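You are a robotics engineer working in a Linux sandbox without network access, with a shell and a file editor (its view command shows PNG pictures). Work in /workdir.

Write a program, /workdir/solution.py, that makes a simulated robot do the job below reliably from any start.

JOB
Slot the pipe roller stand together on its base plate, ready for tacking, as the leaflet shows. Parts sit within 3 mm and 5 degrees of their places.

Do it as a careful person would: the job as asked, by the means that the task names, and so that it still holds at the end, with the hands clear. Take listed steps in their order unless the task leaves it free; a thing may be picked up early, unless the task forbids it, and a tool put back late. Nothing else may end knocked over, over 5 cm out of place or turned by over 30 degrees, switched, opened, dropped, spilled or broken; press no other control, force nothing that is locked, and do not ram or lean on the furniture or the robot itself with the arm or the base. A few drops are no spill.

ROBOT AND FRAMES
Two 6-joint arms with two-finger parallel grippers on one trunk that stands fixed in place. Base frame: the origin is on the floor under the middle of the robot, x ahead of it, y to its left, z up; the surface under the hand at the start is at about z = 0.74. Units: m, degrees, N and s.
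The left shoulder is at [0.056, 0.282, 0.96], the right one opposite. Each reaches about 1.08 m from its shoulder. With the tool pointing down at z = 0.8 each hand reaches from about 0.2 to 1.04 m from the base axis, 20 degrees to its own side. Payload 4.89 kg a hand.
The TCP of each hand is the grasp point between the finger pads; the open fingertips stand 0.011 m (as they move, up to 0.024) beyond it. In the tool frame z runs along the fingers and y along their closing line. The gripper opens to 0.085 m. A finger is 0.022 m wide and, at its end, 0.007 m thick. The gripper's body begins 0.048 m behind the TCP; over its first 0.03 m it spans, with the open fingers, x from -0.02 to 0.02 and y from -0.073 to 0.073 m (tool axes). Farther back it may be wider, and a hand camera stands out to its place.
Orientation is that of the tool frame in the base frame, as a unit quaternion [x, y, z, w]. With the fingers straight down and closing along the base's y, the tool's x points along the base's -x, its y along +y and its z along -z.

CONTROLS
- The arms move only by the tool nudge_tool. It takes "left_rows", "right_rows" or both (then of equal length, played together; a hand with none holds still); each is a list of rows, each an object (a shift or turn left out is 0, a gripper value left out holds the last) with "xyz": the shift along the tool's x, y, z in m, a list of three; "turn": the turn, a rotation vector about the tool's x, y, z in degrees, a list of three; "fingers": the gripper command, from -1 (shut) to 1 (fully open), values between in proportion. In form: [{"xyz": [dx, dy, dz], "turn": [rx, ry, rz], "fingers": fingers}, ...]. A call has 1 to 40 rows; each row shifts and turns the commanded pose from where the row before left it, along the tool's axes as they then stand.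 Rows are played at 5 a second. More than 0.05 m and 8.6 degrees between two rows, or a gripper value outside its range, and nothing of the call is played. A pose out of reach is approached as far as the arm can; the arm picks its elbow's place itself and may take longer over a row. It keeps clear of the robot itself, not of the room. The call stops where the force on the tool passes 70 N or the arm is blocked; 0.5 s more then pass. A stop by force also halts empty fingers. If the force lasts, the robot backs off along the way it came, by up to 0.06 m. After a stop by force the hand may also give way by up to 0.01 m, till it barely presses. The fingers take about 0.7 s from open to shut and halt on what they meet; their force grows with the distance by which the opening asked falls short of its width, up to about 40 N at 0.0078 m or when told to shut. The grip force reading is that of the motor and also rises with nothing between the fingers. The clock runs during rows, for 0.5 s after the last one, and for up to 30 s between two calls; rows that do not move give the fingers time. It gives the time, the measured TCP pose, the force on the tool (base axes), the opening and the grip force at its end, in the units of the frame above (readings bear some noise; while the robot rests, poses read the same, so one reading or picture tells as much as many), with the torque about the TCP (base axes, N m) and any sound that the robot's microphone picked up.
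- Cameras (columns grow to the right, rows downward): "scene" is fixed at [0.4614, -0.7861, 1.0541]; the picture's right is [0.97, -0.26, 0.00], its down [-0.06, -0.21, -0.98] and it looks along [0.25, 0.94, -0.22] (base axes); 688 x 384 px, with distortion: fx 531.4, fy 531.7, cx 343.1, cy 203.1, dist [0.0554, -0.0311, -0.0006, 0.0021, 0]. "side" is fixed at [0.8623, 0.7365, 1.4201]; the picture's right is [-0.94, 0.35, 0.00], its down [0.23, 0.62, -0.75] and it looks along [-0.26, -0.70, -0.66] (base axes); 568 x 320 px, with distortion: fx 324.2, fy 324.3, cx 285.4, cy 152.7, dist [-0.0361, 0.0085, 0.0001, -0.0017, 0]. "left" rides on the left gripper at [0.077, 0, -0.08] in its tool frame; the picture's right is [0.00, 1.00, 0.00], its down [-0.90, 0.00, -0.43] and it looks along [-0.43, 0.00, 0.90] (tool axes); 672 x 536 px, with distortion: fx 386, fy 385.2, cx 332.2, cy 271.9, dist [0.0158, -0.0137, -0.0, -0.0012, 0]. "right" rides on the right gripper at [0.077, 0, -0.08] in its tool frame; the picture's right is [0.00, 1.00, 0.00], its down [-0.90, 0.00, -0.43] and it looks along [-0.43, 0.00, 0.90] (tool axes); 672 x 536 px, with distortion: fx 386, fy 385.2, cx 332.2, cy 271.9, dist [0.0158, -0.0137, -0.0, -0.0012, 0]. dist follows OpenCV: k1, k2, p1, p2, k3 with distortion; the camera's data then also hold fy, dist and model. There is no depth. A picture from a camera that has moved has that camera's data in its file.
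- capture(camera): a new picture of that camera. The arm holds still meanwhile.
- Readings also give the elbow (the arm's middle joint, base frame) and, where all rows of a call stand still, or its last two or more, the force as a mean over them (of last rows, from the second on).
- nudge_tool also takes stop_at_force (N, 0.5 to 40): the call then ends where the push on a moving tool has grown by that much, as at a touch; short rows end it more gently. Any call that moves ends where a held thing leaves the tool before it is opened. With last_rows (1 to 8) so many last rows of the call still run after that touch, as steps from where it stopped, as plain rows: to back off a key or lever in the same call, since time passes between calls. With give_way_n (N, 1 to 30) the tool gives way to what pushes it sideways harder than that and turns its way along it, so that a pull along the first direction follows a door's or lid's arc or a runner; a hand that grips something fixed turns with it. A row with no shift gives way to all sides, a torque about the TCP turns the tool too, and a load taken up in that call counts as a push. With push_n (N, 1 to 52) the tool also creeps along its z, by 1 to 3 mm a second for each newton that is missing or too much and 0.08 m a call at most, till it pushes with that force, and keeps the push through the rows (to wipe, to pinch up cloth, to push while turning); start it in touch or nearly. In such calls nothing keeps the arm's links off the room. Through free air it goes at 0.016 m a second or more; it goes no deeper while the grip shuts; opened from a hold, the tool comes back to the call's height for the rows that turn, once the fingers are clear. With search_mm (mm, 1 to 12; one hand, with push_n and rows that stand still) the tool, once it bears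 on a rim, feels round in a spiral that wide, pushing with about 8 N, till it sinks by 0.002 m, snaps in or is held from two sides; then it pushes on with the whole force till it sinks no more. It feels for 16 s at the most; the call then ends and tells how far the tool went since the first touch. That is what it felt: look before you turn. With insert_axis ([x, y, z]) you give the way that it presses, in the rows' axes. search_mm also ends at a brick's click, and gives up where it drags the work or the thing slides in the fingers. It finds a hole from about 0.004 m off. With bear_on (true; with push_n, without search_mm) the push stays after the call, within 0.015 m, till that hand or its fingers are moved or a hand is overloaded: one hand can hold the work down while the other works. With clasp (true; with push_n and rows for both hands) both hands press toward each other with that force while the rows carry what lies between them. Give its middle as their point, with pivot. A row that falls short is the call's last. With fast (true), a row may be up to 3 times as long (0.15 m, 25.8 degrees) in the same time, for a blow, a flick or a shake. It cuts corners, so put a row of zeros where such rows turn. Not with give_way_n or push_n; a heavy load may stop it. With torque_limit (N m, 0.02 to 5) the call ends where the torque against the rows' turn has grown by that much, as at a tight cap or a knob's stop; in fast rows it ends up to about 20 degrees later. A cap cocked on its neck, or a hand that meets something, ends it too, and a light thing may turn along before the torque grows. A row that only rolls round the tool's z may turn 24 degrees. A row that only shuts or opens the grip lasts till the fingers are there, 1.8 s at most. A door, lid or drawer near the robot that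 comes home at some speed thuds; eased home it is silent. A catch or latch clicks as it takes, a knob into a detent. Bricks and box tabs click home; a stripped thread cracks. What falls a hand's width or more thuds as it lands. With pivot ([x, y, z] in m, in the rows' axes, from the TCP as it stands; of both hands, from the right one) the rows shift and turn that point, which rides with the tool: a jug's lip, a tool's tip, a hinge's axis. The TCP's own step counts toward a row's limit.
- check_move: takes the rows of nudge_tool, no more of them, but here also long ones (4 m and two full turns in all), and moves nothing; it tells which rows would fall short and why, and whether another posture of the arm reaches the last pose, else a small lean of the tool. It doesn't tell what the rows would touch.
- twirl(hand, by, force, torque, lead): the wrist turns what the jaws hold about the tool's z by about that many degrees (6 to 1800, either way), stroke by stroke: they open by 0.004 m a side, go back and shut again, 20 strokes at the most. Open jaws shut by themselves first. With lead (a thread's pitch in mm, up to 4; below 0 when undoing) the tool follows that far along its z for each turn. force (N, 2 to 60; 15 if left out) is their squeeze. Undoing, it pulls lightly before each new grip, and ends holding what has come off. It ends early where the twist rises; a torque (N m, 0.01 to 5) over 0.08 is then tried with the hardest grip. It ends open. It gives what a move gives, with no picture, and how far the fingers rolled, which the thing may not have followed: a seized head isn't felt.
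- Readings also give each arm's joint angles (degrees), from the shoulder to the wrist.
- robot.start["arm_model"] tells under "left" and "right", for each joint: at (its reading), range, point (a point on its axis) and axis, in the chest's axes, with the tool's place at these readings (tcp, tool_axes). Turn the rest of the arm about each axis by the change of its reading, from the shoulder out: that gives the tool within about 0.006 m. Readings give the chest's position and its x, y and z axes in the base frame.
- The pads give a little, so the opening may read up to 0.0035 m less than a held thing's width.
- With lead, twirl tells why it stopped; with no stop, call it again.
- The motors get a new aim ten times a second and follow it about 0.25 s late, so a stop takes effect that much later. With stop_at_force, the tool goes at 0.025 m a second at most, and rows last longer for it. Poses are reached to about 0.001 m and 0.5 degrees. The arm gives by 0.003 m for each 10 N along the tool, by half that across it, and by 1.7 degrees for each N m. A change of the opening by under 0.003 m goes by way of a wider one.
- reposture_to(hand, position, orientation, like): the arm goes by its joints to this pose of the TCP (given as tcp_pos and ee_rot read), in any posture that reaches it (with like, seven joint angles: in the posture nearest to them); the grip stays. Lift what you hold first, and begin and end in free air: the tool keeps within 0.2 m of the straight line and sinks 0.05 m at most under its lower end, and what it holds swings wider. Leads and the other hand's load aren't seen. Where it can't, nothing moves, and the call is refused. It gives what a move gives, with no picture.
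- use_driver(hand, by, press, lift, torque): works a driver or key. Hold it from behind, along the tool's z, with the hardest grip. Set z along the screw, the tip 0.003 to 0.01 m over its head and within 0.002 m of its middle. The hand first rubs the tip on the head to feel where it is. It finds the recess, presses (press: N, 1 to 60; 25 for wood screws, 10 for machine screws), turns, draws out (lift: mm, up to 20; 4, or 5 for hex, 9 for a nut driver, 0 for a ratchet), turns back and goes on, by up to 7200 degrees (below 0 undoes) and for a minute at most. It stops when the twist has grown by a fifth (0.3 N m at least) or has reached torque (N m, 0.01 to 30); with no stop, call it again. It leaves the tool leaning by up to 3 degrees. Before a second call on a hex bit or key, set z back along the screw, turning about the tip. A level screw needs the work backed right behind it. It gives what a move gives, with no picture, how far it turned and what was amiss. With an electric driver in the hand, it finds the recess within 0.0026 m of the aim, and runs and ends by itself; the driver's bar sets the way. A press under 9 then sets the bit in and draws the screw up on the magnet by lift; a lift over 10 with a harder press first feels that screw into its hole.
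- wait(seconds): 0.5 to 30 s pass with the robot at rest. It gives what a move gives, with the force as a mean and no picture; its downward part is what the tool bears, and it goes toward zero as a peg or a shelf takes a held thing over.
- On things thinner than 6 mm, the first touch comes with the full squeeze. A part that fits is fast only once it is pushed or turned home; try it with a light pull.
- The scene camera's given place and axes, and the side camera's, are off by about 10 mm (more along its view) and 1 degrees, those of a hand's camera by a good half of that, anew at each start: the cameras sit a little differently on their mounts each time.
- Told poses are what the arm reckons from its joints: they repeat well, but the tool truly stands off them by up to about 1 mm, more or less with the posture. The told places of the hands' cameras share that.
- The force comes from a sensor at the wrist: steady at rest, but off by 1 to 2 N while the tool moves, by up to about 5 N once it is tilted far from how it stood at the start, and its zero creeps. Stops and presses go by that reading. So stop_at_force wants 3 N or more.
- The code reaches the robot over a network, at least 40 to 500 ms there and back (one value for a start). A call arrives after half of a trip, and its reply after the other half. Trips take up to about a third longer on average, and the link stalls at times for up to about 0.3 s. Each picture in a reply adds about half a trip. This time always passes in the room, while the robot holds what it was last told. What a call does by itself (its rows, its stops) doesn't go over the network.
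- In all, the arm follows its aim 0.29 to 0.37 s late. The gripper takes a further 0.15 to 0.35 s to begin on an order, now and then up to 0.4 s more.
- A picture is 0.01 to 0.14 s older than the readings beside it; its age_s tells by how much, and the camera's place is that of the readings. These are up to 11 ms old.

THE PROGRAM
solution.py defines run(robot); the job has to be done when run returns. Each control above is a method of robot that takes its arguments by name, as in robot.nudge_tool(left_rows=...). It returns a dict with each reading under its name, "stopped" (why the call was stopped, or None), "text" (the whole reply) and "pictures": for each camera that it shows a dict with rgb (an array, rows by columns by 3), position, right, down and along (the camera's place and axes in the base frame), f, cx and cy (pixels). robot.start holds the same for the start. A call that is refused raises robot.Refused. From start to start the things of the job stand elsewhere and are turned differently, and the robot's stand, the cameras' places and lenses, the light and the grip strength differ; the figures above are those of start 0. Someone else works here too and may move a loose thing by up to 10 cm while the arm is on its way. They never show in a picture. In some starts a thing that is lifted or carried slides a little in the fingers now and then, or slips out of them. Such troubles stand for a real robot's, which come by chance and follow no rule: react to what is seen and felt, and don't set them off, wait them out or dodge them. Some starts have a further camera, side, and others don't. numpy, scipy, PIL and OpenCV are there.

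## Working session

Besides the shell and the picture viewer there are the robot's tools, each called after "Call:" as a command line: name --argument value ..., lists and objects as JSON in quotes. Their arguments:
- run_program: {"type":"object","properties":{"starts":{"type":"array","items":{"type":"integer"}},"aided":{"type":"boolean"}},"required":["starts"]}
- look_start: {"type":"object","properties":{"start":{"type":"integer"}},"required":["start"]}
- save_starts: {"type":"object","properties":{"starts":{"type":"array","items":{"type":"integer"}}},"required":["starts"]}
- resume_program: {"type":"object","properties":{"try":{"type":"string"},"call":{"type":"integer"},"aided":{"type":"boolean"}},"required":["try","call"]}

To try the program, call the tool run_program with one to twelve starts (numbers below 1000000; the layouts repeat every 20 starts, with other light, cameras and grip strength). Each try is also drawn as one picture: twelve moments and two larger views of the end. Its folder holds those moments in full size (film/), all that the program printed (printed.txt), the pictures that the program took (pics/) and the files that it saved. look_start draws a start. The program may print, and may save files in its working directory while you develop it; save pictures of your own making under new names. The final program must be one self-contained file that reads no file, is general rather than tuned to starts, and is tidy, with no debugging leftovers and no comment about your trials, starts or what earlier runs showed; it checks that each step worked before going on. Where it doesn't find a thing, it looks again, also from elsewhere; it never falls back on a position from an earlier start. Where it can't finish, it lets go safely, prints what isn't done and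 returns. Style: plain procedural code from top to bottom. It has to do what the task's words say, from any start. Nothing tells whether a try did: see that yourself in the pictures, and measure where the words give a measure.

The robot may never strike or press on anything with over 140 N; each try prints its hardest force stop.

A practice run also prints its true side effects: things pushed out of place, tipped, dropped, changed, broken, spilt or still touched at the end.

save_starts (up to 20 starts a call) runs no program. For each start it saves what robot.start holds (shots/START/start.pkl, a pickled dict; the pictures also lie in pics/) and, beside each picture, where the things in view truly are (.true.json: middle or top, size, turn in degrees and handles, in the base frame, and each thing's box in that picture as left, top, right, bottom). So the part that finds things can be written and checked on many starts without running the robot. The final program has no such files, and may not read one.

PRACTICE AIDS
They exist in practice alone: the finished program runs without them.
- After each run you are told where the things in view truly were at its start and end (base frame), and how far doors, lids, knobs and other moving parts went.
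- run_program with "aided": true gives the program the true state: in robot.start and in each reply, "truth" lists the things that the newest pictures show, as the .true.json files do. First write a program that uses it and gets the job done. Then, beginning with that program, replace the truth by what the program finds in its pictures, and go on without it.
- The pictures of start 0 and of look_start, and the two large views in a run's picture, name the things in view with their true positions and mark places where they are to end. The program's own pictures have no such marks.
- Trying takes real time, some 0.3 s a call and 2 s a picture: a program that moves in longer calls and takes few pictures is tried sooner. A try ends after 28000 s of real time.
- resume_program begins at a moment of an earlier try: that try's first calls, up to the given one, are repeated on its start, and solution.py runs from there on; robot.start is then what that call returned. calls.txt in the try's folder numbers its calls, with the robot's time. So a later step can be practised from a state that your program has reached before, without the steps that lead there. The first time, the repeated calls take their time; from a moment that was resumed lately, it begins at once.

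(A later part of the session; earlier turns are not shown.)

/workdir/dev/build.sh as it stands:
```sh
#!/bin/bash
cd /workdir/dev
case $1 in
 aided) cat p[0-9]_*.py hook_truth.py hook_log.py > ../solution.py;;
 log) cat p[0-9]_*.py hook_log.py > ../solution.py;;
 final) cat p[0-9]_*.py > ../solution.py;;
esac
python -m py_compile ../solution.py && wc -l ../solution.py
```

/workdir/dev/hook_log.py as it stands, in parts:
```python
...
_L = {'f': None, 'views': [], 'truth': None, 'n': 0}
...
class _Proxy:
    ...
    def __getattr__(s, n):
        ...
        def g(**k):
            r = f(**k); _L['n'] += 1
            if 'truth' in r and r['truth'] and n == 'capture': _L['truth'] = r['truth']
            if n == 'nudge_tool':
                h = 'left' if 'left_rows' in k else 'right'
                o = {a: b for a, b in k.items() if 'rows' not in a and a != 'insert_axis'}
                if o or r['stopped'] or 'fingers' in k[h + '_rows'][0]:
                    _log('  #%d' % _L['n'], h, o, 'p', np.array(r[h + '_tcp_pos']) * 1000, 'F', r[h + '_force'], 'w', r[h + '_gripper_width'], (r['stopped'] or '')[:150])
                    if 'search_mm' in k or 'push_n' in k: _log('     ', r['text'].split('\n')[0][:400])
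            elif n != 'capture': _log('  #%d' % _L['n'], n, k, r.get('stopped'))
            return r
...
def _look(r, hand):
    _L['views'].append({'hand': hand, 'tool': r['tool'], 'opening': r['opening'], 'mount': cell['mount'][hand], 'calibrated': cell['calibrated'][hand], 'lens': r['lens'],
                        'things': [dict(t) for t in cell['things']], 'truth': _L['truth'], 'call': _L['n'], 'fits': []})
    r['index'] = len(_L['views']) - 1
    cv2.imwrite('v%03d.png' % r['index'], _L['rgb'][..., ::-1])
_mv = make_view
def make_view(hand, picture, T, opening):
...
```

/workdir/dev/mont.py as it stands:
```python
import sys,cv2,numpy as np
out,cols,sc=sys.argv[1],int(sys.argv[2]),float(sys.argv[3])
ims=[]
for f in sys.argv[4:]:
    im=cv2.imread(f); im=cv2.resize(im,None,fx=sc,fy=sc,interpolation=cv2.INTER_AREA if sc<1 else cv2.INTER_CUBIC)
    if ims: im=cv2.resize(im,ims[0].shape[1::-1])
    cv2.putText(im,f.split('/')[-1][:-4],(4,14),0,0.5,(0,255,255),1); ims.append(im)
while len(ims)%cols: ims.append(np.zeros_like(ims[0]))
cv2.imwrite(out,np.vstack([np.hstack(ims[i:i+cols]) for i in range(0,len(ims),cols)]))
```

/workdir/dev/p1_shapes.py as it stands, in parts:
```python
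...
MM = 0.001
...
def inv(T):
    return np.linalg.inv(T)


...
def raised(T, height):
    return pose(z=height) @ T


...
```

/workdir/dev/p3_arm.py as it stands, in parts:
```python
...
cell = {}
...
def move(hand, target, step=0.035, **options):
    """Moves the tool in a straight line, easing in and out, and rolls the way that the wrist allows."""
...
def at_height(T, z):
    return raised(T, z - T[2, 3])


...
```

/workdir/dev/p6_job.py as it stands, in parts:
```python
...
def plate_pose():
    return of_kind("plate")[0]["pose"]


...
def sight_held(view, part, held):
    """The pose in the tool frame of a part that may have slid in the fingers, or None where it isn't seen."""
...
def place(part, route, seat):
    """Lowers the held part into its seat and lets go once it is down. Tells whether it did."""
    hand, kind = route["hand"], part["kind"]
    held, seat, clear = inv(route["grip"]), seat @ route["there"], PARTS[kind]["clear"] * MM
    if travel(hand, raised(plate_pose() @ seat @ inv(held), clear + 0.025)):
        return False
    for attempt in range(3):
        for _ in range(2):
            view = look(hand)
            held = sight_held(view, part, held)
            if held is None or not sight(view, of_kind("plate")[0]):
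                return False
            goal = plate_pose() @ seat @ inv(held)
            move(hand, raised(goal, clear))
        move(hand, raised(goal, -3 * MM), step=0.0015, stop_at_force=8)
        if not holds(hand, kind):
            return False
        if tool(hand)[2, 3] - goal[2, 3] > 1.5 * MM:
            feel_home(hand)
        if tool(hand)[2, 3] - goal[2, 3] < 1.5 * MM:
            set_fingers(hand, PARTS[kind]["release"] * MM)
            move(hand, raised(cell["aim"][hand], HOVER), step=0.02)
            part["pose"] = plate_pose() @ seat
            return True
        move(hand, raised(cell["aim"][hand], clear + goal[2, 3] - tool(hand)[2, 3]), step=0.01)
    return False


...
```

View /workdir/runs/008_start0/film.png

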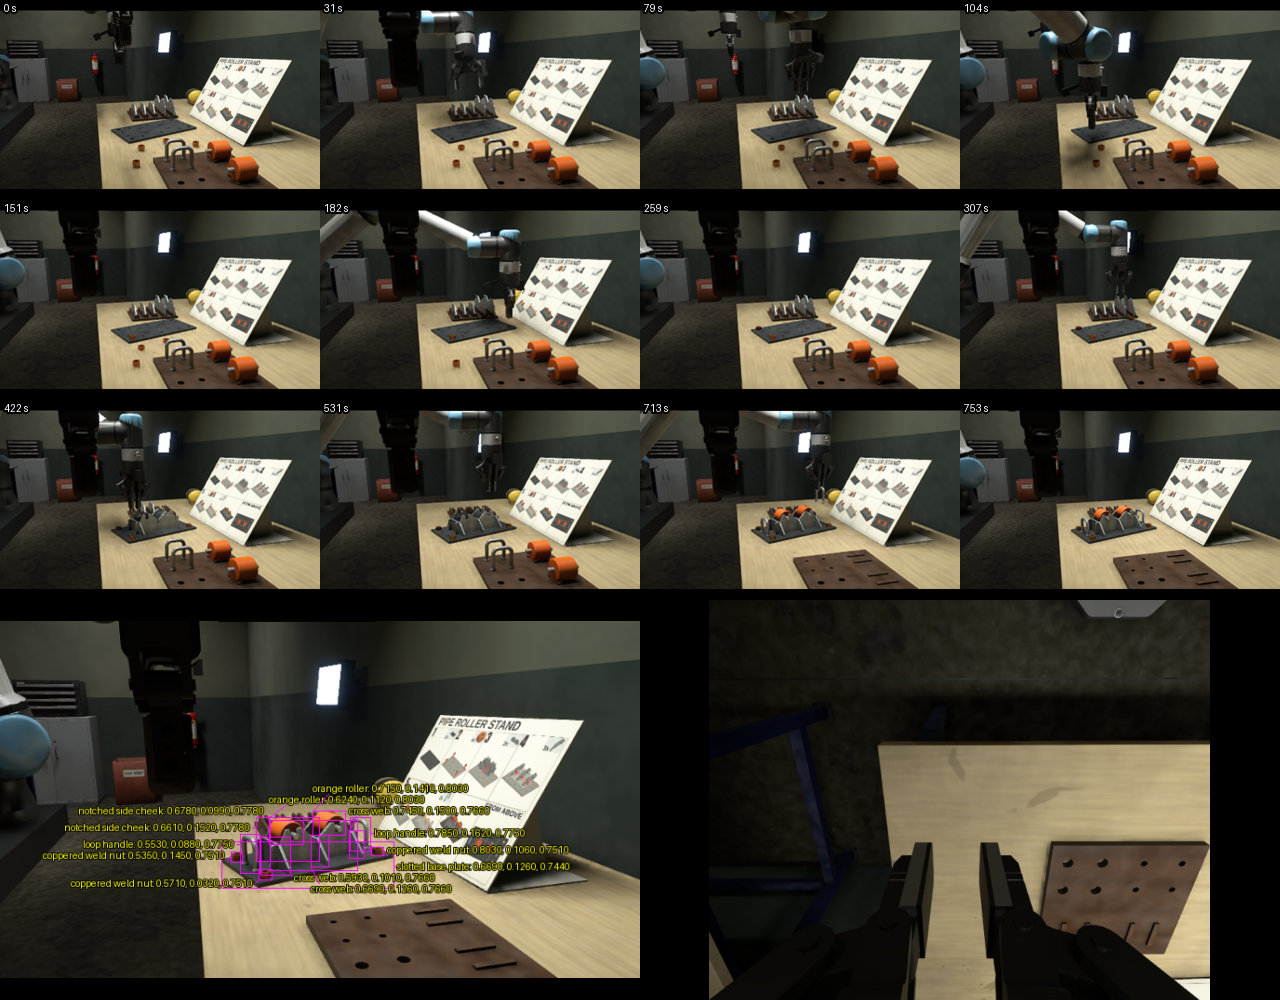

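```bash
cd /workdir; tail -c +14000 runs/008_start0/log.txt | grep -v "plate d=" | cut -c1-150; sed -n '58,66p;219,223p' runs/008_start0/calls.txt | cut -c1-420; ls runs/008_start0 | head -20; cd runs/008_start0; python ../../dev/mont.py /tmp/a.png 3 0.75 v021.png v034.png v046.png v054.png v062.png v067.png
```

```text
 [0.7s]
 483.1 locate v47 web d=[-0.42  0.28  0.51  0.24 -0.2   0.18] share 0.95 [0.1s]
 483.1 is_seated ==> True [0.2s]
 483.1 next_transfer web at [710.  350.  756.5] -> [80.  0.] left cost -0.0 lean 0 [0.1s]
 483.1   #225 left {} p [669.  124.6 852.9] F [-0.6, 0.2, 0.9] w 0.022 
 492.5 locate v48 web d=[ 0.06  0.06 -0.1  -0.53 -0.01 -0.27] share 0.93 [0.1s]
 494.8   #231 left {'stop_at_force': 6} p [710.5 350.4 797.4] F [-0.5, -0.1, 1.3] w 0.022 
 497.7   #232 left {} p [710.4 350.4 797.4] F [-0.9, -0.3, 1.2] w 0.0047 
 502.2 pick ==> True [0.2s]
 509.6 locate v49 web d=[ 0.91  0.27 -0.06  0.02  0.61 -0.03] share 0.60 [0.1s]
 511.9 locate v50 web d=[-0.45  0.11  1.18  0.08 -0.67 -0.08] share 0.66 [0.1s]
 513.4   #241 left {'stop_at_force': 8} p [745.4 150.1 788.4] F [-0.1, 1.3, 1.9] w 0.0047 stopped in row 36 (left hand): the force on the tool changed
 521.3   #242 left {} p [745.1 150.2 788.2] F [-0.6, 1.1, 0.8] w 0.0161 
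 525.7 place ==> True [0.6s]
 525.7 locate v51 web d=[-0.1   0.06  0.11 -0.24 -0.25 -0.34] share 0.94 [0.1s]
 525.7 is_seated ==> True [0.2s]
 525.7 next_transfer roller at [ 770. -199.  777.] -> [-48.   0.] right cost 0.0 lean 0 [1.2s]
 525.7   #245 right {} p [ 448.9 -499.9 1020.4] F [0.0, -0.2, -0.1] w 0.066 
 542.4 locate v52 roller d=[ 0.41  0.2  -0.38  0.   -0.18 -0.09] share 0.77 [0.1s]
 544.6   #252 right {'stop_at_force': 6} p [ 770.4 -198.5  789.3] F [-0.1, -0.1, 0.6] w 0.066 
 547.5   #253 right {} p [ 770.4 -198.8  789.5] F [-0.3, -0.2, 0.6] w 0.0496 
 552.8 pick ==> True [0.2s]
 560.7 locate v53 roller d=[-0.16  0.1   0.37 -0.   -0.5  -0.1 ] share 0.79 [0.1s]
 563.0 locate v54 roller d=[-0.   -0.01  0.01 -0.    0.   -0.01] share 0.80 [0.1s]
 564.5   #262 right {'stop_at_force': 8} p [623.7 111.4 815.5] F [-1.4, -1.2, 6.0] w 0.0496 
 571.7   #263 right {} p [623.7 111.4 815.6] F [0.5, 0.1, 0.1] w 0.0577 
 576.4 place ==> True [0.5s]
 576.4 locate v55 roller d=[-0.3   0.71 -0.97  0.   -0.39  0.14] share 0.74 [0.1s]
 576.4 is_seated ==> True [0.2s]
 576.4 next_transfer roller at [ 770. -309.  777.] -> [48.  0.] right cost 0.1 lean 0 [0.3s]
 576.4   #266 right {} p [623.3 111.2 882.6] F [0.2, -0.3, 0.3] w 0.0657 
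 587.0 locate v56 roller d=[ 0.26  0.41 -0.3  -0.   -0.26 -0.08] share 0.74 [0.1s]
 589.2   #272 right {'stop_at_force': 6} p [ 770.3 -309.1  790.3] F [0.2, -0.3, -0.1] w 0.0657 
 592.2   #273 right {} p [ 770.3 -309.1  790.3] F [-0.1, -0.5, 0.0] w 0.0496 
 597.4 pick ==> True [0.2s]
 605.9 locate v57 roller d=[ 0.25  0.11 -0.48  0.   -0.36 -0.11] share 0.81 [0.1s]
 608.2 locate v58 roller d=[ 0.01 -0.01 -0.01 -0.   -0.02  0.01] share 0.80 [0.1s]
 609.7   #282 right {'stop_at_force': 8} p [715.5 140.7 816.6] F [-1.1, -0.4, 5.5] w 0.0496 
 616.9   #283 right {} p [715.5 140.7 816.6] F [0.2, -0.4, 0.6] w 0.0577 
 621.7 place ==> True [0.6s]
 621.7 locate v59 roller d=[-0.15  0.59 -1.13 -0.    0.55  0.19] share 0.72 [0.1s]
 621.7 is_seated ==> True [0.2s]
 621.7 next_transfer handle at [ 655.  -230.   752.5] -> [-122.    0.] right cost -0.3 lean 0 [1.9s]
 621.7   #286 right {} p [715.1 140.5 883.5] F [-0.1, -0.3, 0.2] w 0.0276 
 633.5 locate v60 handle d=[0.01 0.72 0.   0.52 0.04 0.68] share 0.71 [0.1s]
 635.7   #292 right {'stop_at_force': 6} p [ 655.2 -229.8  820.7] F [-0.1, 0.0, 0.3] w 0.0276 
 638.6   #293 right {} p [ 655.2 -229.9  820.7] F [0.0, -0.6, 0.5] w 0.0096 
 643.2 pick ==> True [0.2s]
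 651.1 locate v61 handle d=[-0.92  1.35 -2.67  1.41 -0.56 -0.03] share 0.88 [0.1s]
 653.4 locate v62 handle d=[ 0.56 -0.07 -1.25 -0.04 -0.31  0.01] share 0.86 [0.1s]
 654.9   #302 right {'stop_at_force': 8} p [553.4  87.4 821.3] F [0.8, 0.0, 0.9] w 0.0099 stopped in row 12 (right hand): the force on the tool change
 658.1   #303 right {'push_n': 15, 'search_mm': 2.5} p [552.2  86.2 819.7] F [3.6, -1.6, 8.1] w 0.0099 
 658.1       t: 675.4
 675.4   #304 right {} p [552.1  86.1 819.7] F [0.3, -0.4, 0.1] w 0.0195 
 679.8 place ==> True [0.5s]
 679.8 locate v63 handle d=[ 0.12 -0.61 -1.34 -0.2  -0.32 -0.18] share 0.78 [0.1s]
 679.8 is_seated ==> True [0.2s]
 679.8 next_transfer handle at [ 655.  -175.   752.5] -> [122.   0.] left cost -0.3 lean 0 [0.6s]
 679.8   #307 left {} p [ 447.9  498.5 1019.7] F [-0.4, -0.3, 0.5] w 0.0279 
 697.6 locate v64 handle d=[-0.31  0.38  0.15  0.06 -0.05 -0.27] share 0.69 [0.1s]
 699.8   #314 left {'stop_at_force': 6} p [ 653.7 -174.6  820.4] F [-1.2, -0.1, 0.5] w 0.0279 
 702.8   #315 left {} p [ 653.7 -174.6  820.6] F [-1.2, 0.4, 0.4] w 0.0096 
 707.3 pick ==> True [0.2s]
 715.4 locate v65 handle d=[ 0.98 -0.01 -0.06 -0.5  -0.41  0.11] share 0.74 [0.1s]
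 717.8 locate v66 handle d=[-0.37  0.17  0.55  0.05 -0.14  0.17] share 0.79 [0.1s]
 719.3   #324 left {'stop_at_force': 8} p [785.7 162.5 817. ] F [-0.6, -0.1, 1.2] w 0.0096 stopped in row 13 (left hand): the force on the tool change
 722.6   #325 left {'push_n': 15, 'search_mm': 2.5} p [783.6 161.3 814.8] F [0.6, 4.4, 8.5] w 0.0096 
 722.6       t: 740.0
 740.0   #326 left {} p [783.5 161.4 814.8] F [0.0, 0.6, 0.3] w 0.0195 
 744.7 place ==> True [0.6s]
 744.7 locate v67 handle d=[ 0.05 -0.4   0.91 -0.1  -0.64  0.07] share 0.65 [0.1s]
 744.7 is_seated ==> True [0.2s]
58 135.7 s nudge_tool
59 138.6 s nudge_tool
60 140.2 s nudge_tool
61 143.1 s nudge_tool
62 145.5 s nudge_tool
63 146.3 s nudge_tool
64 151.5 s nudge_tool
65 152.6 s nudge_tool
66 152.7 s capture
219 453.0 s nudge_tool
220 460.8 s nudge_tool
221 478.3 s nudge_tool
222 480.5 s nudge_tool
223 483.1 s nudge_tool
calls.txt
film
film.png
log.txt
pics
printed.txt
solution.py
v000.png
v001.png
v002.png
v003.png
v004.png
v005.png
v006.png
v007.png
v008.png
v009.png
v010.png
v011.png
v012.png
```

View /tmp/a.png

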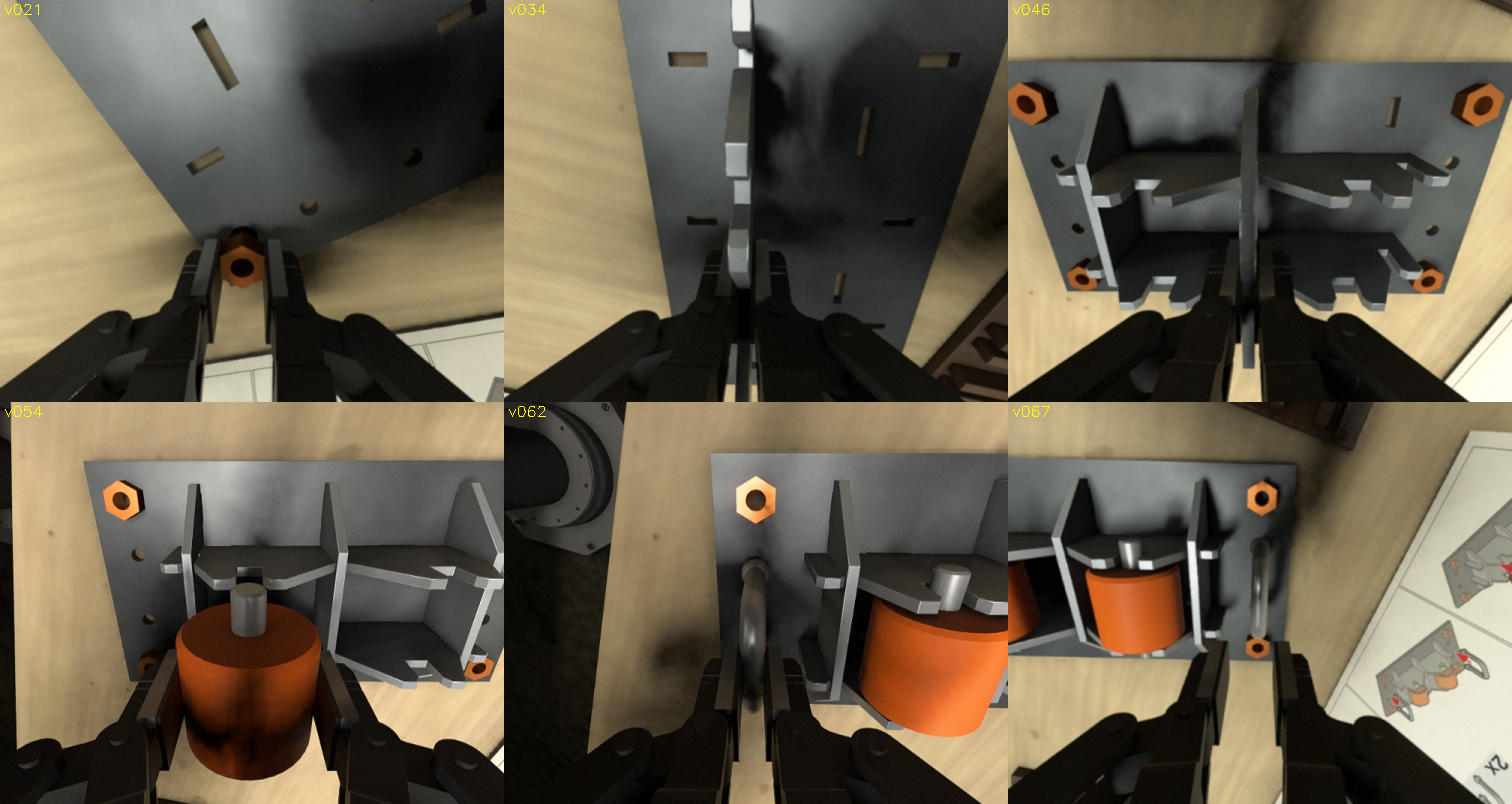

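```bash
cd /workdir/dev; python - <<'E'
s=open('p6_job.py').read()
s=s.replace('''            held = sight_held(view, part, held)
''','''            held = sight_held(view, part, inv(route["grip"]))
''')
s=s.replace('''        move(hand, raised(goal, -3 * MM), step=0.0015, stop_at_force=8)
''','''        plain = (plate_pose() @ seat @ route["grip"])[2, 3]
        move(hand, at_height(goal, min(goal[2, 3], plain) - 3 * MM), step=0.0015, stop_at_force=8)
        goal = at_height(goal, max(goal[2, 3], plain))
''')
open('p6_job.py','w').write(s)
s=open('hook_log.py').read()
s=s.replace("r['text'].split('\\n')[0][:400]","[l for l in r['text'].split('\\n') if not l.startswith(('left','right','chest','t:'))]")
s=s.replace("(r['stopped'] or '')[:150]","(r['stopped'] or '').replace('the force on the tool changed by as much as was asked','TOUCH').split(';')[0][:110]")
s=s.replace("    cv2.imwrite('v%03d.png' % r['index'], _L['rgb'][..., ::-1])","    cv2.imwrite('v%03d.png' % r['index'], _L['rgb'][..., ::-1])\n    _L['views'][-1]['t'] = cell['reading']['t']")
open('hook_log.py','w').write(s)
E
./build.sh aided; ls ../runs/008_start0/pics | head -8; du -sh ../runs/008_start0; df -h /workdir | tail -1
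```

```text
969 ../solution.py
000_left.json
000_left.png
000_right.json
000_right.png
000_scene.json
000_scene.png
000_side.json
000_side.png
70M	../runs/008_start0
/dev/vda        252G  1.9G   80G   3% /
```

Call:
run_program --starts '[1,2,3,9,13,19]' --aided true

```text
start 1: the program ran to its end; ended at 735 s after 300 calls; force stops 0; side effects: none; picture: runs/009_start1/film.png
truly, at the start (base frame, m): slotted base plate middle [0.804, 0.062, 0.744], turned 20.0 degrees; cross web middle [0.726, 0.35, 0.775], turned -90.0 degrees; cross web middle [0.768, 0.35, 0.775], turned -90.0 degrees; cross web middle [0.81, 0.35, 0.775], turned -90.0 degrees; notched side cheek middle [0.852, 0.35, 0.787], turned -90.0 degrees; notched side cheek middle [0.894, 0.35, 0.787], turned -90.0 degrees; orange roller middle [0.87, -0.199, 0.777], turned -90.0 degrees; loop handle middle [0.755, -0.175, 0.779], turned -90.0 degrees; orange roller middle [0.87, -0.309, 0.777], turned -90.0 degrees; loop handle middle [0.755, -0.23, 0.779], turned -90.0 degrees; coppered weld nut middle [0.932, -0.091, 0.747], turned -68.0 degrees; coppered weld nut middle [0.653, -0.373, 0.747], turned -37.0 degrees; coppered weld nut middle [0.825, -0.449, 0.747], turned 171.0 degrees; coppered weld nut middle [0.911, -0.378, 0.747], turned -150.0 degrees
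truly, at the end (base frame, m): slotted base plate middle [0.804, 0.061, 0.744], turned 19.0 degrees; cross web middle [0.728, 0.034, 0.766], turned -71.0 degrees; cross web middle [0.804, 0.061, 0.766], turned -71.0 degrees; cross web middle [0.88, 0.088, 0.766], turned -71.0 degrees; notched side cheek middle [0.813, 0.035, 0.778], turned 20.0 degrees; notched side cheek middle [0.795, 0.088, 0.778], turned 20.0 degrees; orange roller middle [0.849, 0.079, 0.803], turned -160.0 degrees; loop handle middle [0.919, 0.102, 0.775], turned -161.0 degrees; orange roller middle [0.759, 0.046, 0.803], turned -160.0 degrees; loop handle middle [0.689, 0.021, 0.775], turned -161.0 degrees; coppered weld nut middle [0.939, 0.047, 0.751], turned -41.0 degrees; coppered weld nut middle [0.899, 0.157, 0.751], turned 19.0 degrees; coppered weld nut middle [0.669, 0.077, 0.751], turned 139.0 degrees; coppered weld nut middle [0.708, -0.035, 0.751], turned -100.0 degrees
t=735 real=844 views=66

start 2: the program ran to its end; ended at 693 s after 303 calls; force stops 0; side effects: none; picture: runs/009_start2/film.png
truly, at the start (base frame, m): slotted base plate middle [0.779, 0.103, 0.744], turned -71.0 degrees; cross web middle [0.676, 0.4, 0.775], turned -90.0 degrees; cross web middle [0.718, 0.4, 0.775], turned -90.0 degrees; cross web middle [0.76, 0.4, 0.775], turned -90.0 degrees; notched side cheek middle [0.802, 0.4, 0.787], turned -90.0 degrees; notched side cheek middle [0.844, 0.4, 0.787], turned -90.0 degrees; orange roller middle [0.82, -0.149, 0.777], turned -90.0 degrees; loop handle middle [0.705, -0.125, 0.779], turned -90.0 degrees; orange roller middle [0.82, -0.259, 0.777], turned -90.0 degrees; loop handle middle [0.705, -0.18, 0.779],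 turned -90.0 degrees; coppered weld nut middle [0.809, 0.04, 0.755], turned -14.0 degrees; coppered weld nut middle [0.61, -0.284, 0.747], turned -132.0 degrees; coppered weld nut middle [0.938, -0.135, 0.747], turned -83.0 degrees; coppered weld nut middle [0.759, -0.051, 0.755], turned -33.0 degrees
truly, at the end (base frame, m): slotted base plate middle [0.778, 0.103, 0.744], turned -72.0 degrees; cross web middle [0.803, 0.027, 0.766], turned 18.0 degrees; cross web middle [0.778, 0.103, 0.766], turned 18.0 degrees; cross web middle [0.754, 0.179, 0.766], turned 18.0 degrees; notched side cheek middle [0.752, 0.094, 0.778], turned -72.0 degrees; notched side cheek middle [0.805, 0.111, 0.778], turned -72.0 degrees; orange roller middle [0.793, 0.057, 0.803], turned -72.0 degrees; loop handle middle [0.741, 0.219, 0.775], turned -72.0 degrees; orange roller middle [0.763, 0.149, 0.803], turned -72.0 degrees; loop handle middle [0.816, -0.014, 0.775], turned -72.0 degrees; coppered weld nut middle [0.797, 0.237, 0.751], turned -12.0 degrees; coppered weld nut middle [0.76, -0.031, 0.751], turned -132.0 degrees; coppered weld nut middle [0.872, 0.005, 0.751], turned -72.0 degrees; coppered weld nut middle [0.685, 0.201, 0.751], turned -12.0 degrees
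t=693 real=900 views=66

start 3: the program ran to its end; ended at 643 s after 298 calls; force stops 0; side effects: none; picture: runs/009_start3/film.png
truly, at the start (base frame, m): slotted base plate middle [0.701, 0.067, 0.744], turned -98.0 degrees; cross web middle [0.676, 0.35, 0.775], turned -90.0 degrees; cross web middle [0.718, 0.35, 0.775], turned -90.0 degrees; cross web middle [0.76, 0.35, 0.775], turned -90.0 degrees; notched side cheek middle [0.802, 0.35, 0.787], turned -90.0 degrees; notched side cheek middle [0.844, 0.35, 0.787], turned -90.0 degrees; orange roller middle [0.82, -0.199, 0.777], turned -90.0 degrees; loop handle middle [0.705, -0.175, 0.779], turned -90.0 degrees; orange roller middle [0.82, -0.309, 0.777], turned -90.0 degrees; loop handle middle [0.705, -0.23, 0.779], turned -90.0 degrees; coppered weld nut middle [0.556, -0.268, 0.747], turned 131.0 degrees; coppered weld nut middle [0.812, -0.446, 0.747], turned 138.0 degrees; coppered weld nut middle [0.83, -0.127, 0.747], turned -31.0 degrees; coppered weld nut middle [0.898, -0.28, 0.747], turned -153.0 degrees
truly, at the end (base frame, m): slotted base plate middle [0.701, 0.067, 0.744], turned -98.0 degrees; cross web middle [0.701, 0.067, 0.766], turned -9.0 degrees; cross web middle [0.689, -0.012, 0.766], turned -8.0 degrees; cross web middle [0.713, 0.146, 0.766], turned -8.0 degrees; notched side cheek middle [0.674, 0.071, 0.778], turned 81.0 degrees; notched side cheek middle [0.729, 0.063, 0.778], turned 81.0 degrees; orange roller middle [0.708, 0.115, 0.803], turned -98.0 degrees; loop handle middle [0.72, 0.187, 0.775], turned -99.0 degrees; orange roller middle [0.693, 0.02, 0.803], turned -98.0 degrees; loop handle middle [0.683, -0.054, 0.775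], turned -98.0 degrees; coppered weld nut middle [0.661, 0.196, 0.751], turned 141.0 degrees; coppered weld nut middle [0.625, -0.045, 0.751], turned 141.0 degrees; coppered weld nut middle [0.778, 0.179, 0.751], turned 22.0 degrees; coppered weld nut middle [0.742, -0.063, 0.751], turned -158.0 degrees
t=643 real=773 views=66

start 9: the program ran to its end; ended at 772 s after 331 calls; force stops 0; side effects: none; picture: runs/009_start9/film.png
truly, at the start (base frame, m): slotted base plate middle [0.704, 0.007, 0.744], turned -17.0 degrees; cross web middle [0.626, 0.3, 0.775], turned -90.0 degrees; cross web middle [0.668, 0.3, 0.775], turned -90.0 degrees; cross web middle [0.71, 0.3, 0.775], turned -90.0 degrees; notched side cheek middle [0.752, 0.3, 0.787], turned -90.0 degrees; notched side cheek middle [0.794, 0.3, 0.787], turned -90.0 degrees; orange roller middle [0.77, -0.249, 0.777], turned -90.0 degrees; loop handle middle [0.655, -0.225, 0.779], turned -90.0 degrees; orange roller middle [0.77, -0.359, 0.777], turned -90.0 degrees; loop handle middle [0.655, -0.28, 0.779], turned -90.0 degrees; coppered weld nut middle [0.82, -0.476, 0.747], turned -33.0 degrees; coppered weld nut middle [0.787, 0.036, 0.755], turned -37.0 degrees; coppered weld nut middle [0.766, -0.091, 0.755], turned 155.0 degrees; coppered weld nut middle [0.952, -0.294, 0.747], turned -172.0 degrees
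truly, at the end (base frame, m): slotted base plate middle [0.705, 0.006, 0.744], turned -17.0 degrees; cross web middle [0.781, -0.018, 0.766], turned 73.0 degrees; cross web middle [0.705, 0.006, 0.766], turned 73.0 degrees; cross web middle [0.628, 0.029, 0.766], turned 73.0 degrees; notched side cheek middle [0.696, -0.021, 0.778], turned -17.0 degrees; notched side cheek middle [0.713, 0.032, 0.778], turned -17.0 degrees; orange roller middle [0.659, 0.02, 0.803], turned -17.0 degrees; loop handle middle [0.589, 0.042, 0.775], turned -17.0 degrees; orange roller middle [0.75, -0.008, 0.803], turned -17.0 degrees; loop handle middle [0.821, -0.03, 0.775], turned -16.0 degrees; coppered weld nut middle [0.57, -0.014, 0.751], turned -17.0 degrees; coppered weld nut middle [0.606, 0.099, 0.751], turned -17.0 degrees; coppered weld nut middle [0.804, -0.086, 0.751], turned 164.0 degrees; coppered weld nut middle [0.838, 0.026, 0.751], turned -137.0 degrees
t=772 real=988 views=68

start 13: the program ran to its end; ended at 745 s after 299 calls; force stops 0; side effects: none; picture: runs/009_start13/film.png
truly, at the start (base frame, m): slotted base plate middle [0.746, 0.036, 0.744], turned -102.0 degrees; cross web middle [0.676, 0.35, 0.775], turned -90.0 degrees; cross web middle [0.718, 0.35, 0.775], turned -90.0 degrees; cross web middle [0.76, 0.35, 0.775], turned -90.0 degrees; notched side cheek middle [0.802, 0.35, 0.787], turned -90.0 degrees; notched side cheek middle [0.844, 0.35, 0.787], turned -90.0 degrees; orange roller middle [0.82, -0.199, 0.777], turned -90.0 degrees; loop handle middle [0.705, -0.175, 0.779], turned -90.0 degrees; orange roller middle [0.82, -0.309, 0.777], turned -90.0 degrees; loop handle middle [0.705, -0.23, 0.779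], turned -90.0 degrees; coppered weld nut middle [0.761, -0.013, 0.755], turned 92.0 degrees; coppered weld nut middle [0.772, -0.08, 0.755], turned 109.0 degrees; coppered weld nut middle [0.579, 0.005, 0.747], turned 45.0 degrees; coppered weld nut middle [0.569, -0.064, 0.747], turned 125.0 degrees; ear defenders middle [1.11, 0.53, 0.781], turned -100.0 degrees
truly, at the end (base frame, m): slotted base plate middle [0.746, 0.036, 0.744], turned -102.0 degrees; cross web middle [0.746, 0.036, 0.766], turned -12.0 degrees; cross web middle [0.763, 0.114, 0.766], turned -12.0 degrees; cross web middle [0.729, -0.042, 0.766], turned -12.0 degrees; notched side cheek middle [0.719, 0.042, 0.778], turned 78.0 degrees; notched side cheek middle [0.774, 0.03, 0.778], turned 78.0 degrees; orange roller middle [0.736, -0.011, 0.803], turned -102.0 degrees; loop handle middle [0.772, 0.155, 0.775], turned -102.0 degrees; orange roller middle [0.756, 0.083, 0.803], turned -102.0 degrees; loop handle middle [0.721, -0.084, 0.775], turned -101.0 degrees; coppered weld nut middle [0.714, 0.167, 0.751], turned 78.0 degrees; coppered weld nut middle [0.778, -0.096, 0.751], turned 78.0 degrees; coppered weld nut middle [0.83, 0.142, 0.751], turned 18.0 degrees; coppered weld nut middle [0.664, -0.072, 0.751], turned 138.0 degrees
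t=745 real=907 views=66

start 19: the program ran to its end; ended at 762 s after 318 calls; force stops 0; side effects: none; picture: runs/009_start19/film.png
truly, at the start (base frame, m): slotted base plate middle [0.776, 0.18, 0.744], turned -2.0 degrees; cross web middle [0.726, 0.35, 0.775], turned -90.0 degrees; cross web middle [0.768, 0.35, 0.775], turned -90.0 degrees; cross web middle [0.81, 0.35, 0.775], turned -90.0 degrees; notched side cheek middle [0.852, 0.35, 0.787], turned -90.0 degrees; notched side cheek middle [0.894, 0.35, 0.787], turned -90.0 degrees; orange roller middle [0.87, -0.199, 0.777], turned -90.0 degrees; loop handle middle [0.755, -0.175, 0.779], turned -90.0 degrees; orange roller middle [0.87, -0.309, 0.777], turned -90.0 degrees; loop handle middle [0.755, -0.23, 0.779], turned -90.0 degrees; coppered weld nut middle [0.638, -0.313, 0.747], turned 84.0 degrees; coppered weld nut middle [0.754, -0.114, 0.747], turned 69.0 degrees; coppered weld nut middle [0.933, -0.11, 0.747], turned 147.0 degrees; coppered weld nut middle [1.035, -0.195, 0.747], turned 54.0 degrees
truly, at the end (base frame, m): slotted base plate middle [0.776, 0.18, 0.744], turned -2.0 degrees; cross web middle [0.776, 0.18, 0.766], turned 88.0 degrees; cross web middle [0.856, 0.177, 0.766], turned 88.0 degrees; cross web middle [0.696, 0.183, 0.766], turned 88.0 degrees; notched side cheek middle [0.775, 0.152, 0.778], turned -2.0 degrees; notched side cheek middle [0.777, 0.208, 0.778], turned -2.0 degrees; orange roller middle [0.824, 0.178, 0.803], turned -3.0 degrees; loop handle middle [0.898, 0.175, 0.775], turned 178.0 degrees; orange roller middle [0.727, 0.181, 0.803], turned -2.0 degrees; loop handle middle [0.654, 0.185, 0.775], turned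 -2.0 degrees; coppered weld nut middle [0.652, 0.126, 0.751], turned 118.0 degrees; coppered weld nut middle [0.9, 0.234, 0.751], turned 178.0 degrees; coppered weld nut middle [0.656, 0.243, 0.751], turned 177.0 degrees; coppered weld nut middle [0.896, 0.116, 0.751], turned 58.0 degrees
t=762 real=909 views=67
```

```bash
cd /workdir/runs; for d in 009*; do echo "== $d"; grep -E "False|left the tool|search|Error|none|truth" $d/log.txt | cut -c1-190 | head -24; done
```

```text
== 009_start1
 167.1   #69 right {'push_n': 15, 'search_mm': 2.5} p [708.6 -36.2 775.5] F [0.5, -0.1, 1.2] w 0.0187 stopped in row 2 (right hand): it sank and bears again, or is held from two sides
== 009_start13
 172.7   #69 right {'push_n': 15, 'search_mm': 2.5} p [778.5 -96.1 773.5] F [-0.2, 0.3, 1.2] w 0.0191 stopped in row 2 (right hand): it sank and bears again, or is held from two sides
 663.2   #272 right {'push_n': 15, 'search_mm': 2.5} p [719.5 -81.4 814.1] F [5.5, -2.9, 7.6] w 0.0097 
== 009_start19
 153.5 pick ==> False [0.2s]
 162.9    truth {'name': 'slotted base plate', 'centre': [0.776, 0.18, 0.744], 'yaw': -2.0, 'tilt': 0, 'foot_top_z': [0.74, 0.748]}
 162.9    truth {'name': 'coppered weld nut', 'centre': [0.652, 0.126, 0.751], 'yaw': 118.0, 'tilt': 0, 'foot_top_z': [0.744, 0.759]}
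 162.9    truth {'name': 'coppered weld nut', 'centre': [0.834, -0.062, 0.747], 'yaw': 68.0, 'tilt': 0, 'foot_top_z': [0.74, 0.755]}
 162.9    truth {'name': 'coppered weld nut', 'centre': [0.933, -0.11, 0.747], 'yaw': 147.0, 'tilt': 0, 'foot_top_z': [0.74, 0.755]}
 162.9    truth {'name': 'coppered weld nut', 'centre': [1.035, -0.195, 0.747], 'yaw': 54.0, 'tilt': 0, 'foot_top_z': [0.74, 0.755]}
 250.3   #109 right {'push_n': 15, 'search_mm': 2.5} p [653.2 242.2 774.9] F [7.2, 2.5, 7.0] w 0.0187 
== 009_start2
 152.4   #70 left {'push_n': 15, 'search_mm': 2.5} p [682.7 200.2 772.5] F [-0.1, -0.1, 2.0] w 0.0188 stopped in row 2 (left hand): it sank and bears again, or is held from two sides
 286.9   #133 left {'push_n': 15, 'search_mm': 2.5} p [751.2  94.4 790. ] F [2.8, -0.2, 7.8] w 0.0052 
 343.0   #154 left {'push_n': 15, 'search_mm': 2.5} p [805.2 111.  790.1] F [0.4, 2.8, 0.7] w 0.0052 
== 009_start3
 362.8   #170 left {'push_n': 15, 'search_mm': 2.5} p [714.1 145.5 786.6] F [0.4, 0.4, 0.3] w 0.005 stopped in row 2 (left hand): it sank and bears again, or is held from two sides
== 009_start9
 189.9 pick ==> False [0.2s]
 197.8    truth {'name': 'slotted base plate', 'centre': [0.704, 0.007, 0.744], 'yaw': -17.0, 'tilt': 0, 'foot_top_z': [0.74, 0.748]}
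 197.8    truth {'name': 'coppered weld nut', 'centre': [0.902, -0.459, 0.747], 'yaw': -34.0, 'tilt': 0, 'foot_top_z': [0.74, 0.755]}
 197.8    truth {'name': 'coppered weld nut', 'centre': [0.604, 0.1, 0.751], 'yaw': -17.0, 'tilt': 0, 'foot_top_z': [0.744, 0.759]}
 197.8    truth {'name': 'coppered weld nut', 'centre': [0.804, -0.084, 0.751], 'yaw': 164.0, 'tilt': 0, 'foot_top_z': [0.744, 0.759]}
 197.8    truth {'name': 'coppered weld nut', 'centre': [0.952, -0.294, 0.747], 'yaw': -172.0, 'tilt': 0, 'foot_top_z': [0.74, 0.755]}
 233.9   #107 right {'push_n': 15, 'search_mm': 2.5} p [568.8 -14.4 773.7] F [0.5, 0.1, 1.3] w 0.0187 stopped in row 2 (right hand): it sank and bears again, or is held from two sides
 266.7 pick ==> False [0.2s]
 275.2    truth {'name': 'slotted base plate', 'centre': [0.704, 0.006, 0.744], 'yaw': -17.0, 'tilt': 0, 'foot_top_z': [0.74, 0.748]}
 275.2    truth {'name': 'coppered weld nut', 'centre': [0.57, -0.015, 0.751], 'yaw': -16.0, 'tilt': 0, 'foot_top_z': [0.744, 0.759]}
 275.2    truth {'name': 'coppered weld nut', 'centre': [0.604, 0.098, 0.751], 'yaw': -17.0, 'tilt': 0, 'foot_top_z': [0.744, 0.759]}
 275.2    truth {'name': 'coppered weld nut', 'centre': [0.804, -0.085, 0.751], 'yaw': 164.0, 'tilt': 0, 'foot_top_z': [0.744, 0.759]}
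 275.2    truth {'name': 'coppered weld nut', 'centre': [0.952, -0.294, 0.747], 'yaw': -172.0, 'tilt': 0, 'foot_top_z': [0.74, 0.755]}
 396.8   #183 left {'push_n': 15, 'search_mm': 2.5} p [712.8  33.  789.5] F [-4.2, 1.5, 4.4] w 0.006 
 740.5   #325 right {'push_n': 15, 'search_mm': 2.5} p [821.3 -29.1 815.2] F [-2.4, -4.4, 8.0] w 0.0096 
```

```bash
cd /workdir/runs; for d in 009*; do echo "== $d"; grep -B6 -A0 -E "search_mm" $d/log.txt | grep -v "plate d=" | cut -c1-125 | sed 's/stopped in row//; s/{.stop_at_force.: 8}//; s/\[0\..s\]//' | grep -v "^--" | head -16; done | head -70; grep -B5 "266.7 pick" 009_start9/log.txt | cut -c1-170;  grep -A1 search_mm 009_start1/log.txt | tail -1 | cut -c1-700
```

```text
== 009_start1
 149.9 pick ==> True 
 159.4 locate v19 nut d=[-0.72  0.2  -1.83 -0.11  0.43 -0.15] share 0.85 
 162.2 locate v20 nut d=[-0.69  0.2  -1.86 -0.12  0.44 -0.17] share 0.84 
 164.2   #68 right  p [710.2 -35.1 778.7] F [0.1, 0.3, -0.4] w 0.0187  10 (right hand): TOU
 167.1   #69 right {'push_n': 15, 'search_mm': 2.5} p [708.6 -36.2 775.5] F [0.5, -0.1, 1.2] w 0.0187  2 (right
== 009_start13
 157.2 pick ==> True 
 164.9 locate v19 nut d=[-1.08  0.08 -0.25 -0.04  0.48 -0.34] share 0.92 
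 167.7 locate v20 nut d=[-1.13  0.06 -0.22 -0.03  0.45 -0.11] share 0.86 
 169.7   #68 right  p [779.8 -93.8 776.9] F [-0.4, -0.8, 1.1] w 0.0191  11 (right hand): TO
 172.7   #69 right {'push_n': 15, 'search_mm': 2.5} p [778.5 -96.1 773.5] F [-0.2, 0.3, 1.2] w 0.0191  2 (right
 647.2 pick ==> True 
 654.7 locate v59 handle d=[ 0.34 -0.45 -0.52 -0.49  0.07  0.04] share 0.77 
 657.5 locate v60 handle d=[ 0.45 -0.41 -0.37 -0.4   0.14  0.04] share 0.74 
 659.5   #271 right  p [720.8 -82.7 816.8] F [0.5, 0.3, 1.1] w 0.0097  13 (right hand): TOU
 663.2   #272 right {'push_n': 15, 'search_mm': 2.5} p [719.5 -81.4 814.1] F [5.5, -2.9, 7.6] w 0.0097 
== 009_start19
 234.0 pick ==> True 
 243.1 locate v24 nut d=[-0.68  0.03  0.73 -0.03  0.28  0.07] share 0.90 
 245.7 locate v25 nut d=[-0.82  0.05  0.82 -0.02  0.5   0.08] share 0.95 
 247.5   #108 right  p [654.5 243.4 777.8] F [-1.6, -2.2, 1.0] w 0.0187  10 (right hand): T
 250.3   #109 right {'push_n': 15, 'search_mm': 2.5} p [653.2 242.2 774.9] F [7.2, 2.5, 7.0] w 0.0187 
== 009_start2
 138.3 pick ==> True 
 146.2 locate v19 nut d=[-0.32  0.11  1.52 -0.    0.17 -0.03] share 0.87 
 148.4 locate v20 nut d=[-0.36  0.11  1.6   0.01 -0.01 -0.09] share 0.84 
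 149.8   #69 left  p [684.8 199.7 776.8] F [0.3, 0.6, 1.3] w 0.0188  10 (left hand): TOUCH
 152.4   #70 left {'push_n': 15, 'search_mm': 2.5} p [682.7 200.2 772.5] F [-0.1, -0.1, 2.0] w 0.0188  2 (left 
 272.6 pick ==> True 
 280.7 locate v31 cheek d=[-1.58  0.07 -0.09 -0.26  1.19 -0.09] share 0.76 
 282.9 locate v32 cheek d=[-1.84  0.04  0.36 -0.22  1.29 -0.08] share 0.73 
 284.4   #132 left  p [752.2  93.8 795.3] F [-1.0, 3.1, -4.0] w 0.0048  10 (left hand): TOU
 286.9   #133 left {'push_n': 15, 'search_mm': 2.5} p [751.2  94.4 790. ] F [2.8, -0.2, 7.8] w 0.0052 
 328.6 pick ==> True 
 336.7 locate v35 cheek d=[-1.76  0.11 -0.6  -0.26  1.07 -0.1 ] share 0.80 
 338.9 locate v36 cheek d=[-2.27  0.12 -1.01 -0.25  1.51 -0.09] share 0.78 
 340.3   #153 left  p [806.5 109.9 797.6] F [1.0, -0.3, -3.5] w 0.0048  10 (left hand): TOU
 343.0   #154 left {'push_n': 15, 'search_mm': 2.5} p [805.2 111.  790.1] F [0.4, 2.8, 0.7] w 0.0052 
== 009_start3
 343.5 pick ==> True 
 351.6 locate v39 web d=[-0.42 -0.1   1.25 -0.15  0.05 -0.01] share 0.86 
 353.9 locate v40 web d=[ 0.95 -0.09  0.71 -0.15 -0.88 -0.  ] share 0.90 
 355.3   #169 left  p [712.9 146.2 791.5] F [3.6, -2.0, -2.0] w 0.005  35 (left hand): TOUC
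 362.8   #170 left {'push_n': 15, 'search_mm': 2.5} p [714.1 145.5 786.6] F [0.4, 0.4, 0.3] w 0.005  2 (left ha
== 009_start9
 217.3 pick ==> True 
 227.2 locate v24 nut d=[-0.53  0.19  0.31 -0.03  0.79 -0.06] share 0.78 
 229.6 locate v25 nut d=[-0.87  0.18  0.62  0.01  1.19 -0.  ] share 0.80 
 231.2   #106 right  p [569.7 -12.6 776.8] F [-0.6, -0.4, 1.6] w 0.0187  10 (right hand): T
 233.9   #107 right {'push_n': 15, 'search_mm': 2.5} p [568.8 -14.4 773.7] F [0.5, 0.1, 1.3] w 0.0187  2 (right
 381.4 pick ==> True 
 389.9 locate v37 cheek d=[-0.42  0.21 -0.51 -0.03  0.42 -0.16] share 0.74 
 392.3 locate v38 cheek d=[-1.12  0.22 -1.75 -0.02  1.34 -0.18] share 0.80 
 393.8   #182 left  p [711.3  33.6 795.4] F [-0.7, -0.7, -4.1] w 0.0048  11 (left hand): TO
 396.8   #183 left {'push_n': 15, 'search_mm': 2.5} p [712.8  33.  789.5] F [-4.2, 1.5, 4.4] w 0.006 
 726.0 pick ==> True 
 734.2 locate v65 handle d=[-0.02 -0.44  0.78 -0.74  0.    0.02] share 0.71 
 736.6 locate v66 handle d=[-0.21 -0.45  1.99 -0.78  0.2   0.02] share 0.65 
 738.2   #324 right  p [821.7 -29.5 821.8] F [-0.8, -0.6, -0.8] w 0.0096  9 (right hand): T
 740.5   #325 right {'push_n': 15, 'search_mm': 2.5} p [821.3 -29.1 815.2] F [-2.4, -4.4, 8.0] w 0.0096 
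 249.9 is_seated ==> True [0.1s]
 249.9 next_transfer nut at [ 952.  -294.   743.5] -> [122.  59.] right cost 1.6 lean 10 [0.2s]
 249.9   #111 right {} p [569.  -14.5 843.5] F [-0.7, 0.3, -0.3] w 0.034 
 260.8 locate v27 nut d=[-1.4   0.9   0.03  0.06  0.08  0.32] share 0.72 [0.1s]
 263.1   #117 right {'stop_at_force': 6} p [ 950.  -291.   804.8] F [-0.7, 0.5, -0.2] w 0.034 stopped in row 4 (right hand): TOUCH
 266.7 pick ==> False [0.2s]
 167.1       ['the right tool went since the first touch: [-0.0019, -0.0011, -0.0004]', 'stopped in row 2 (right hand): it sank and bears again, or is held from two sides; the commanded pose is now the measured one']
```

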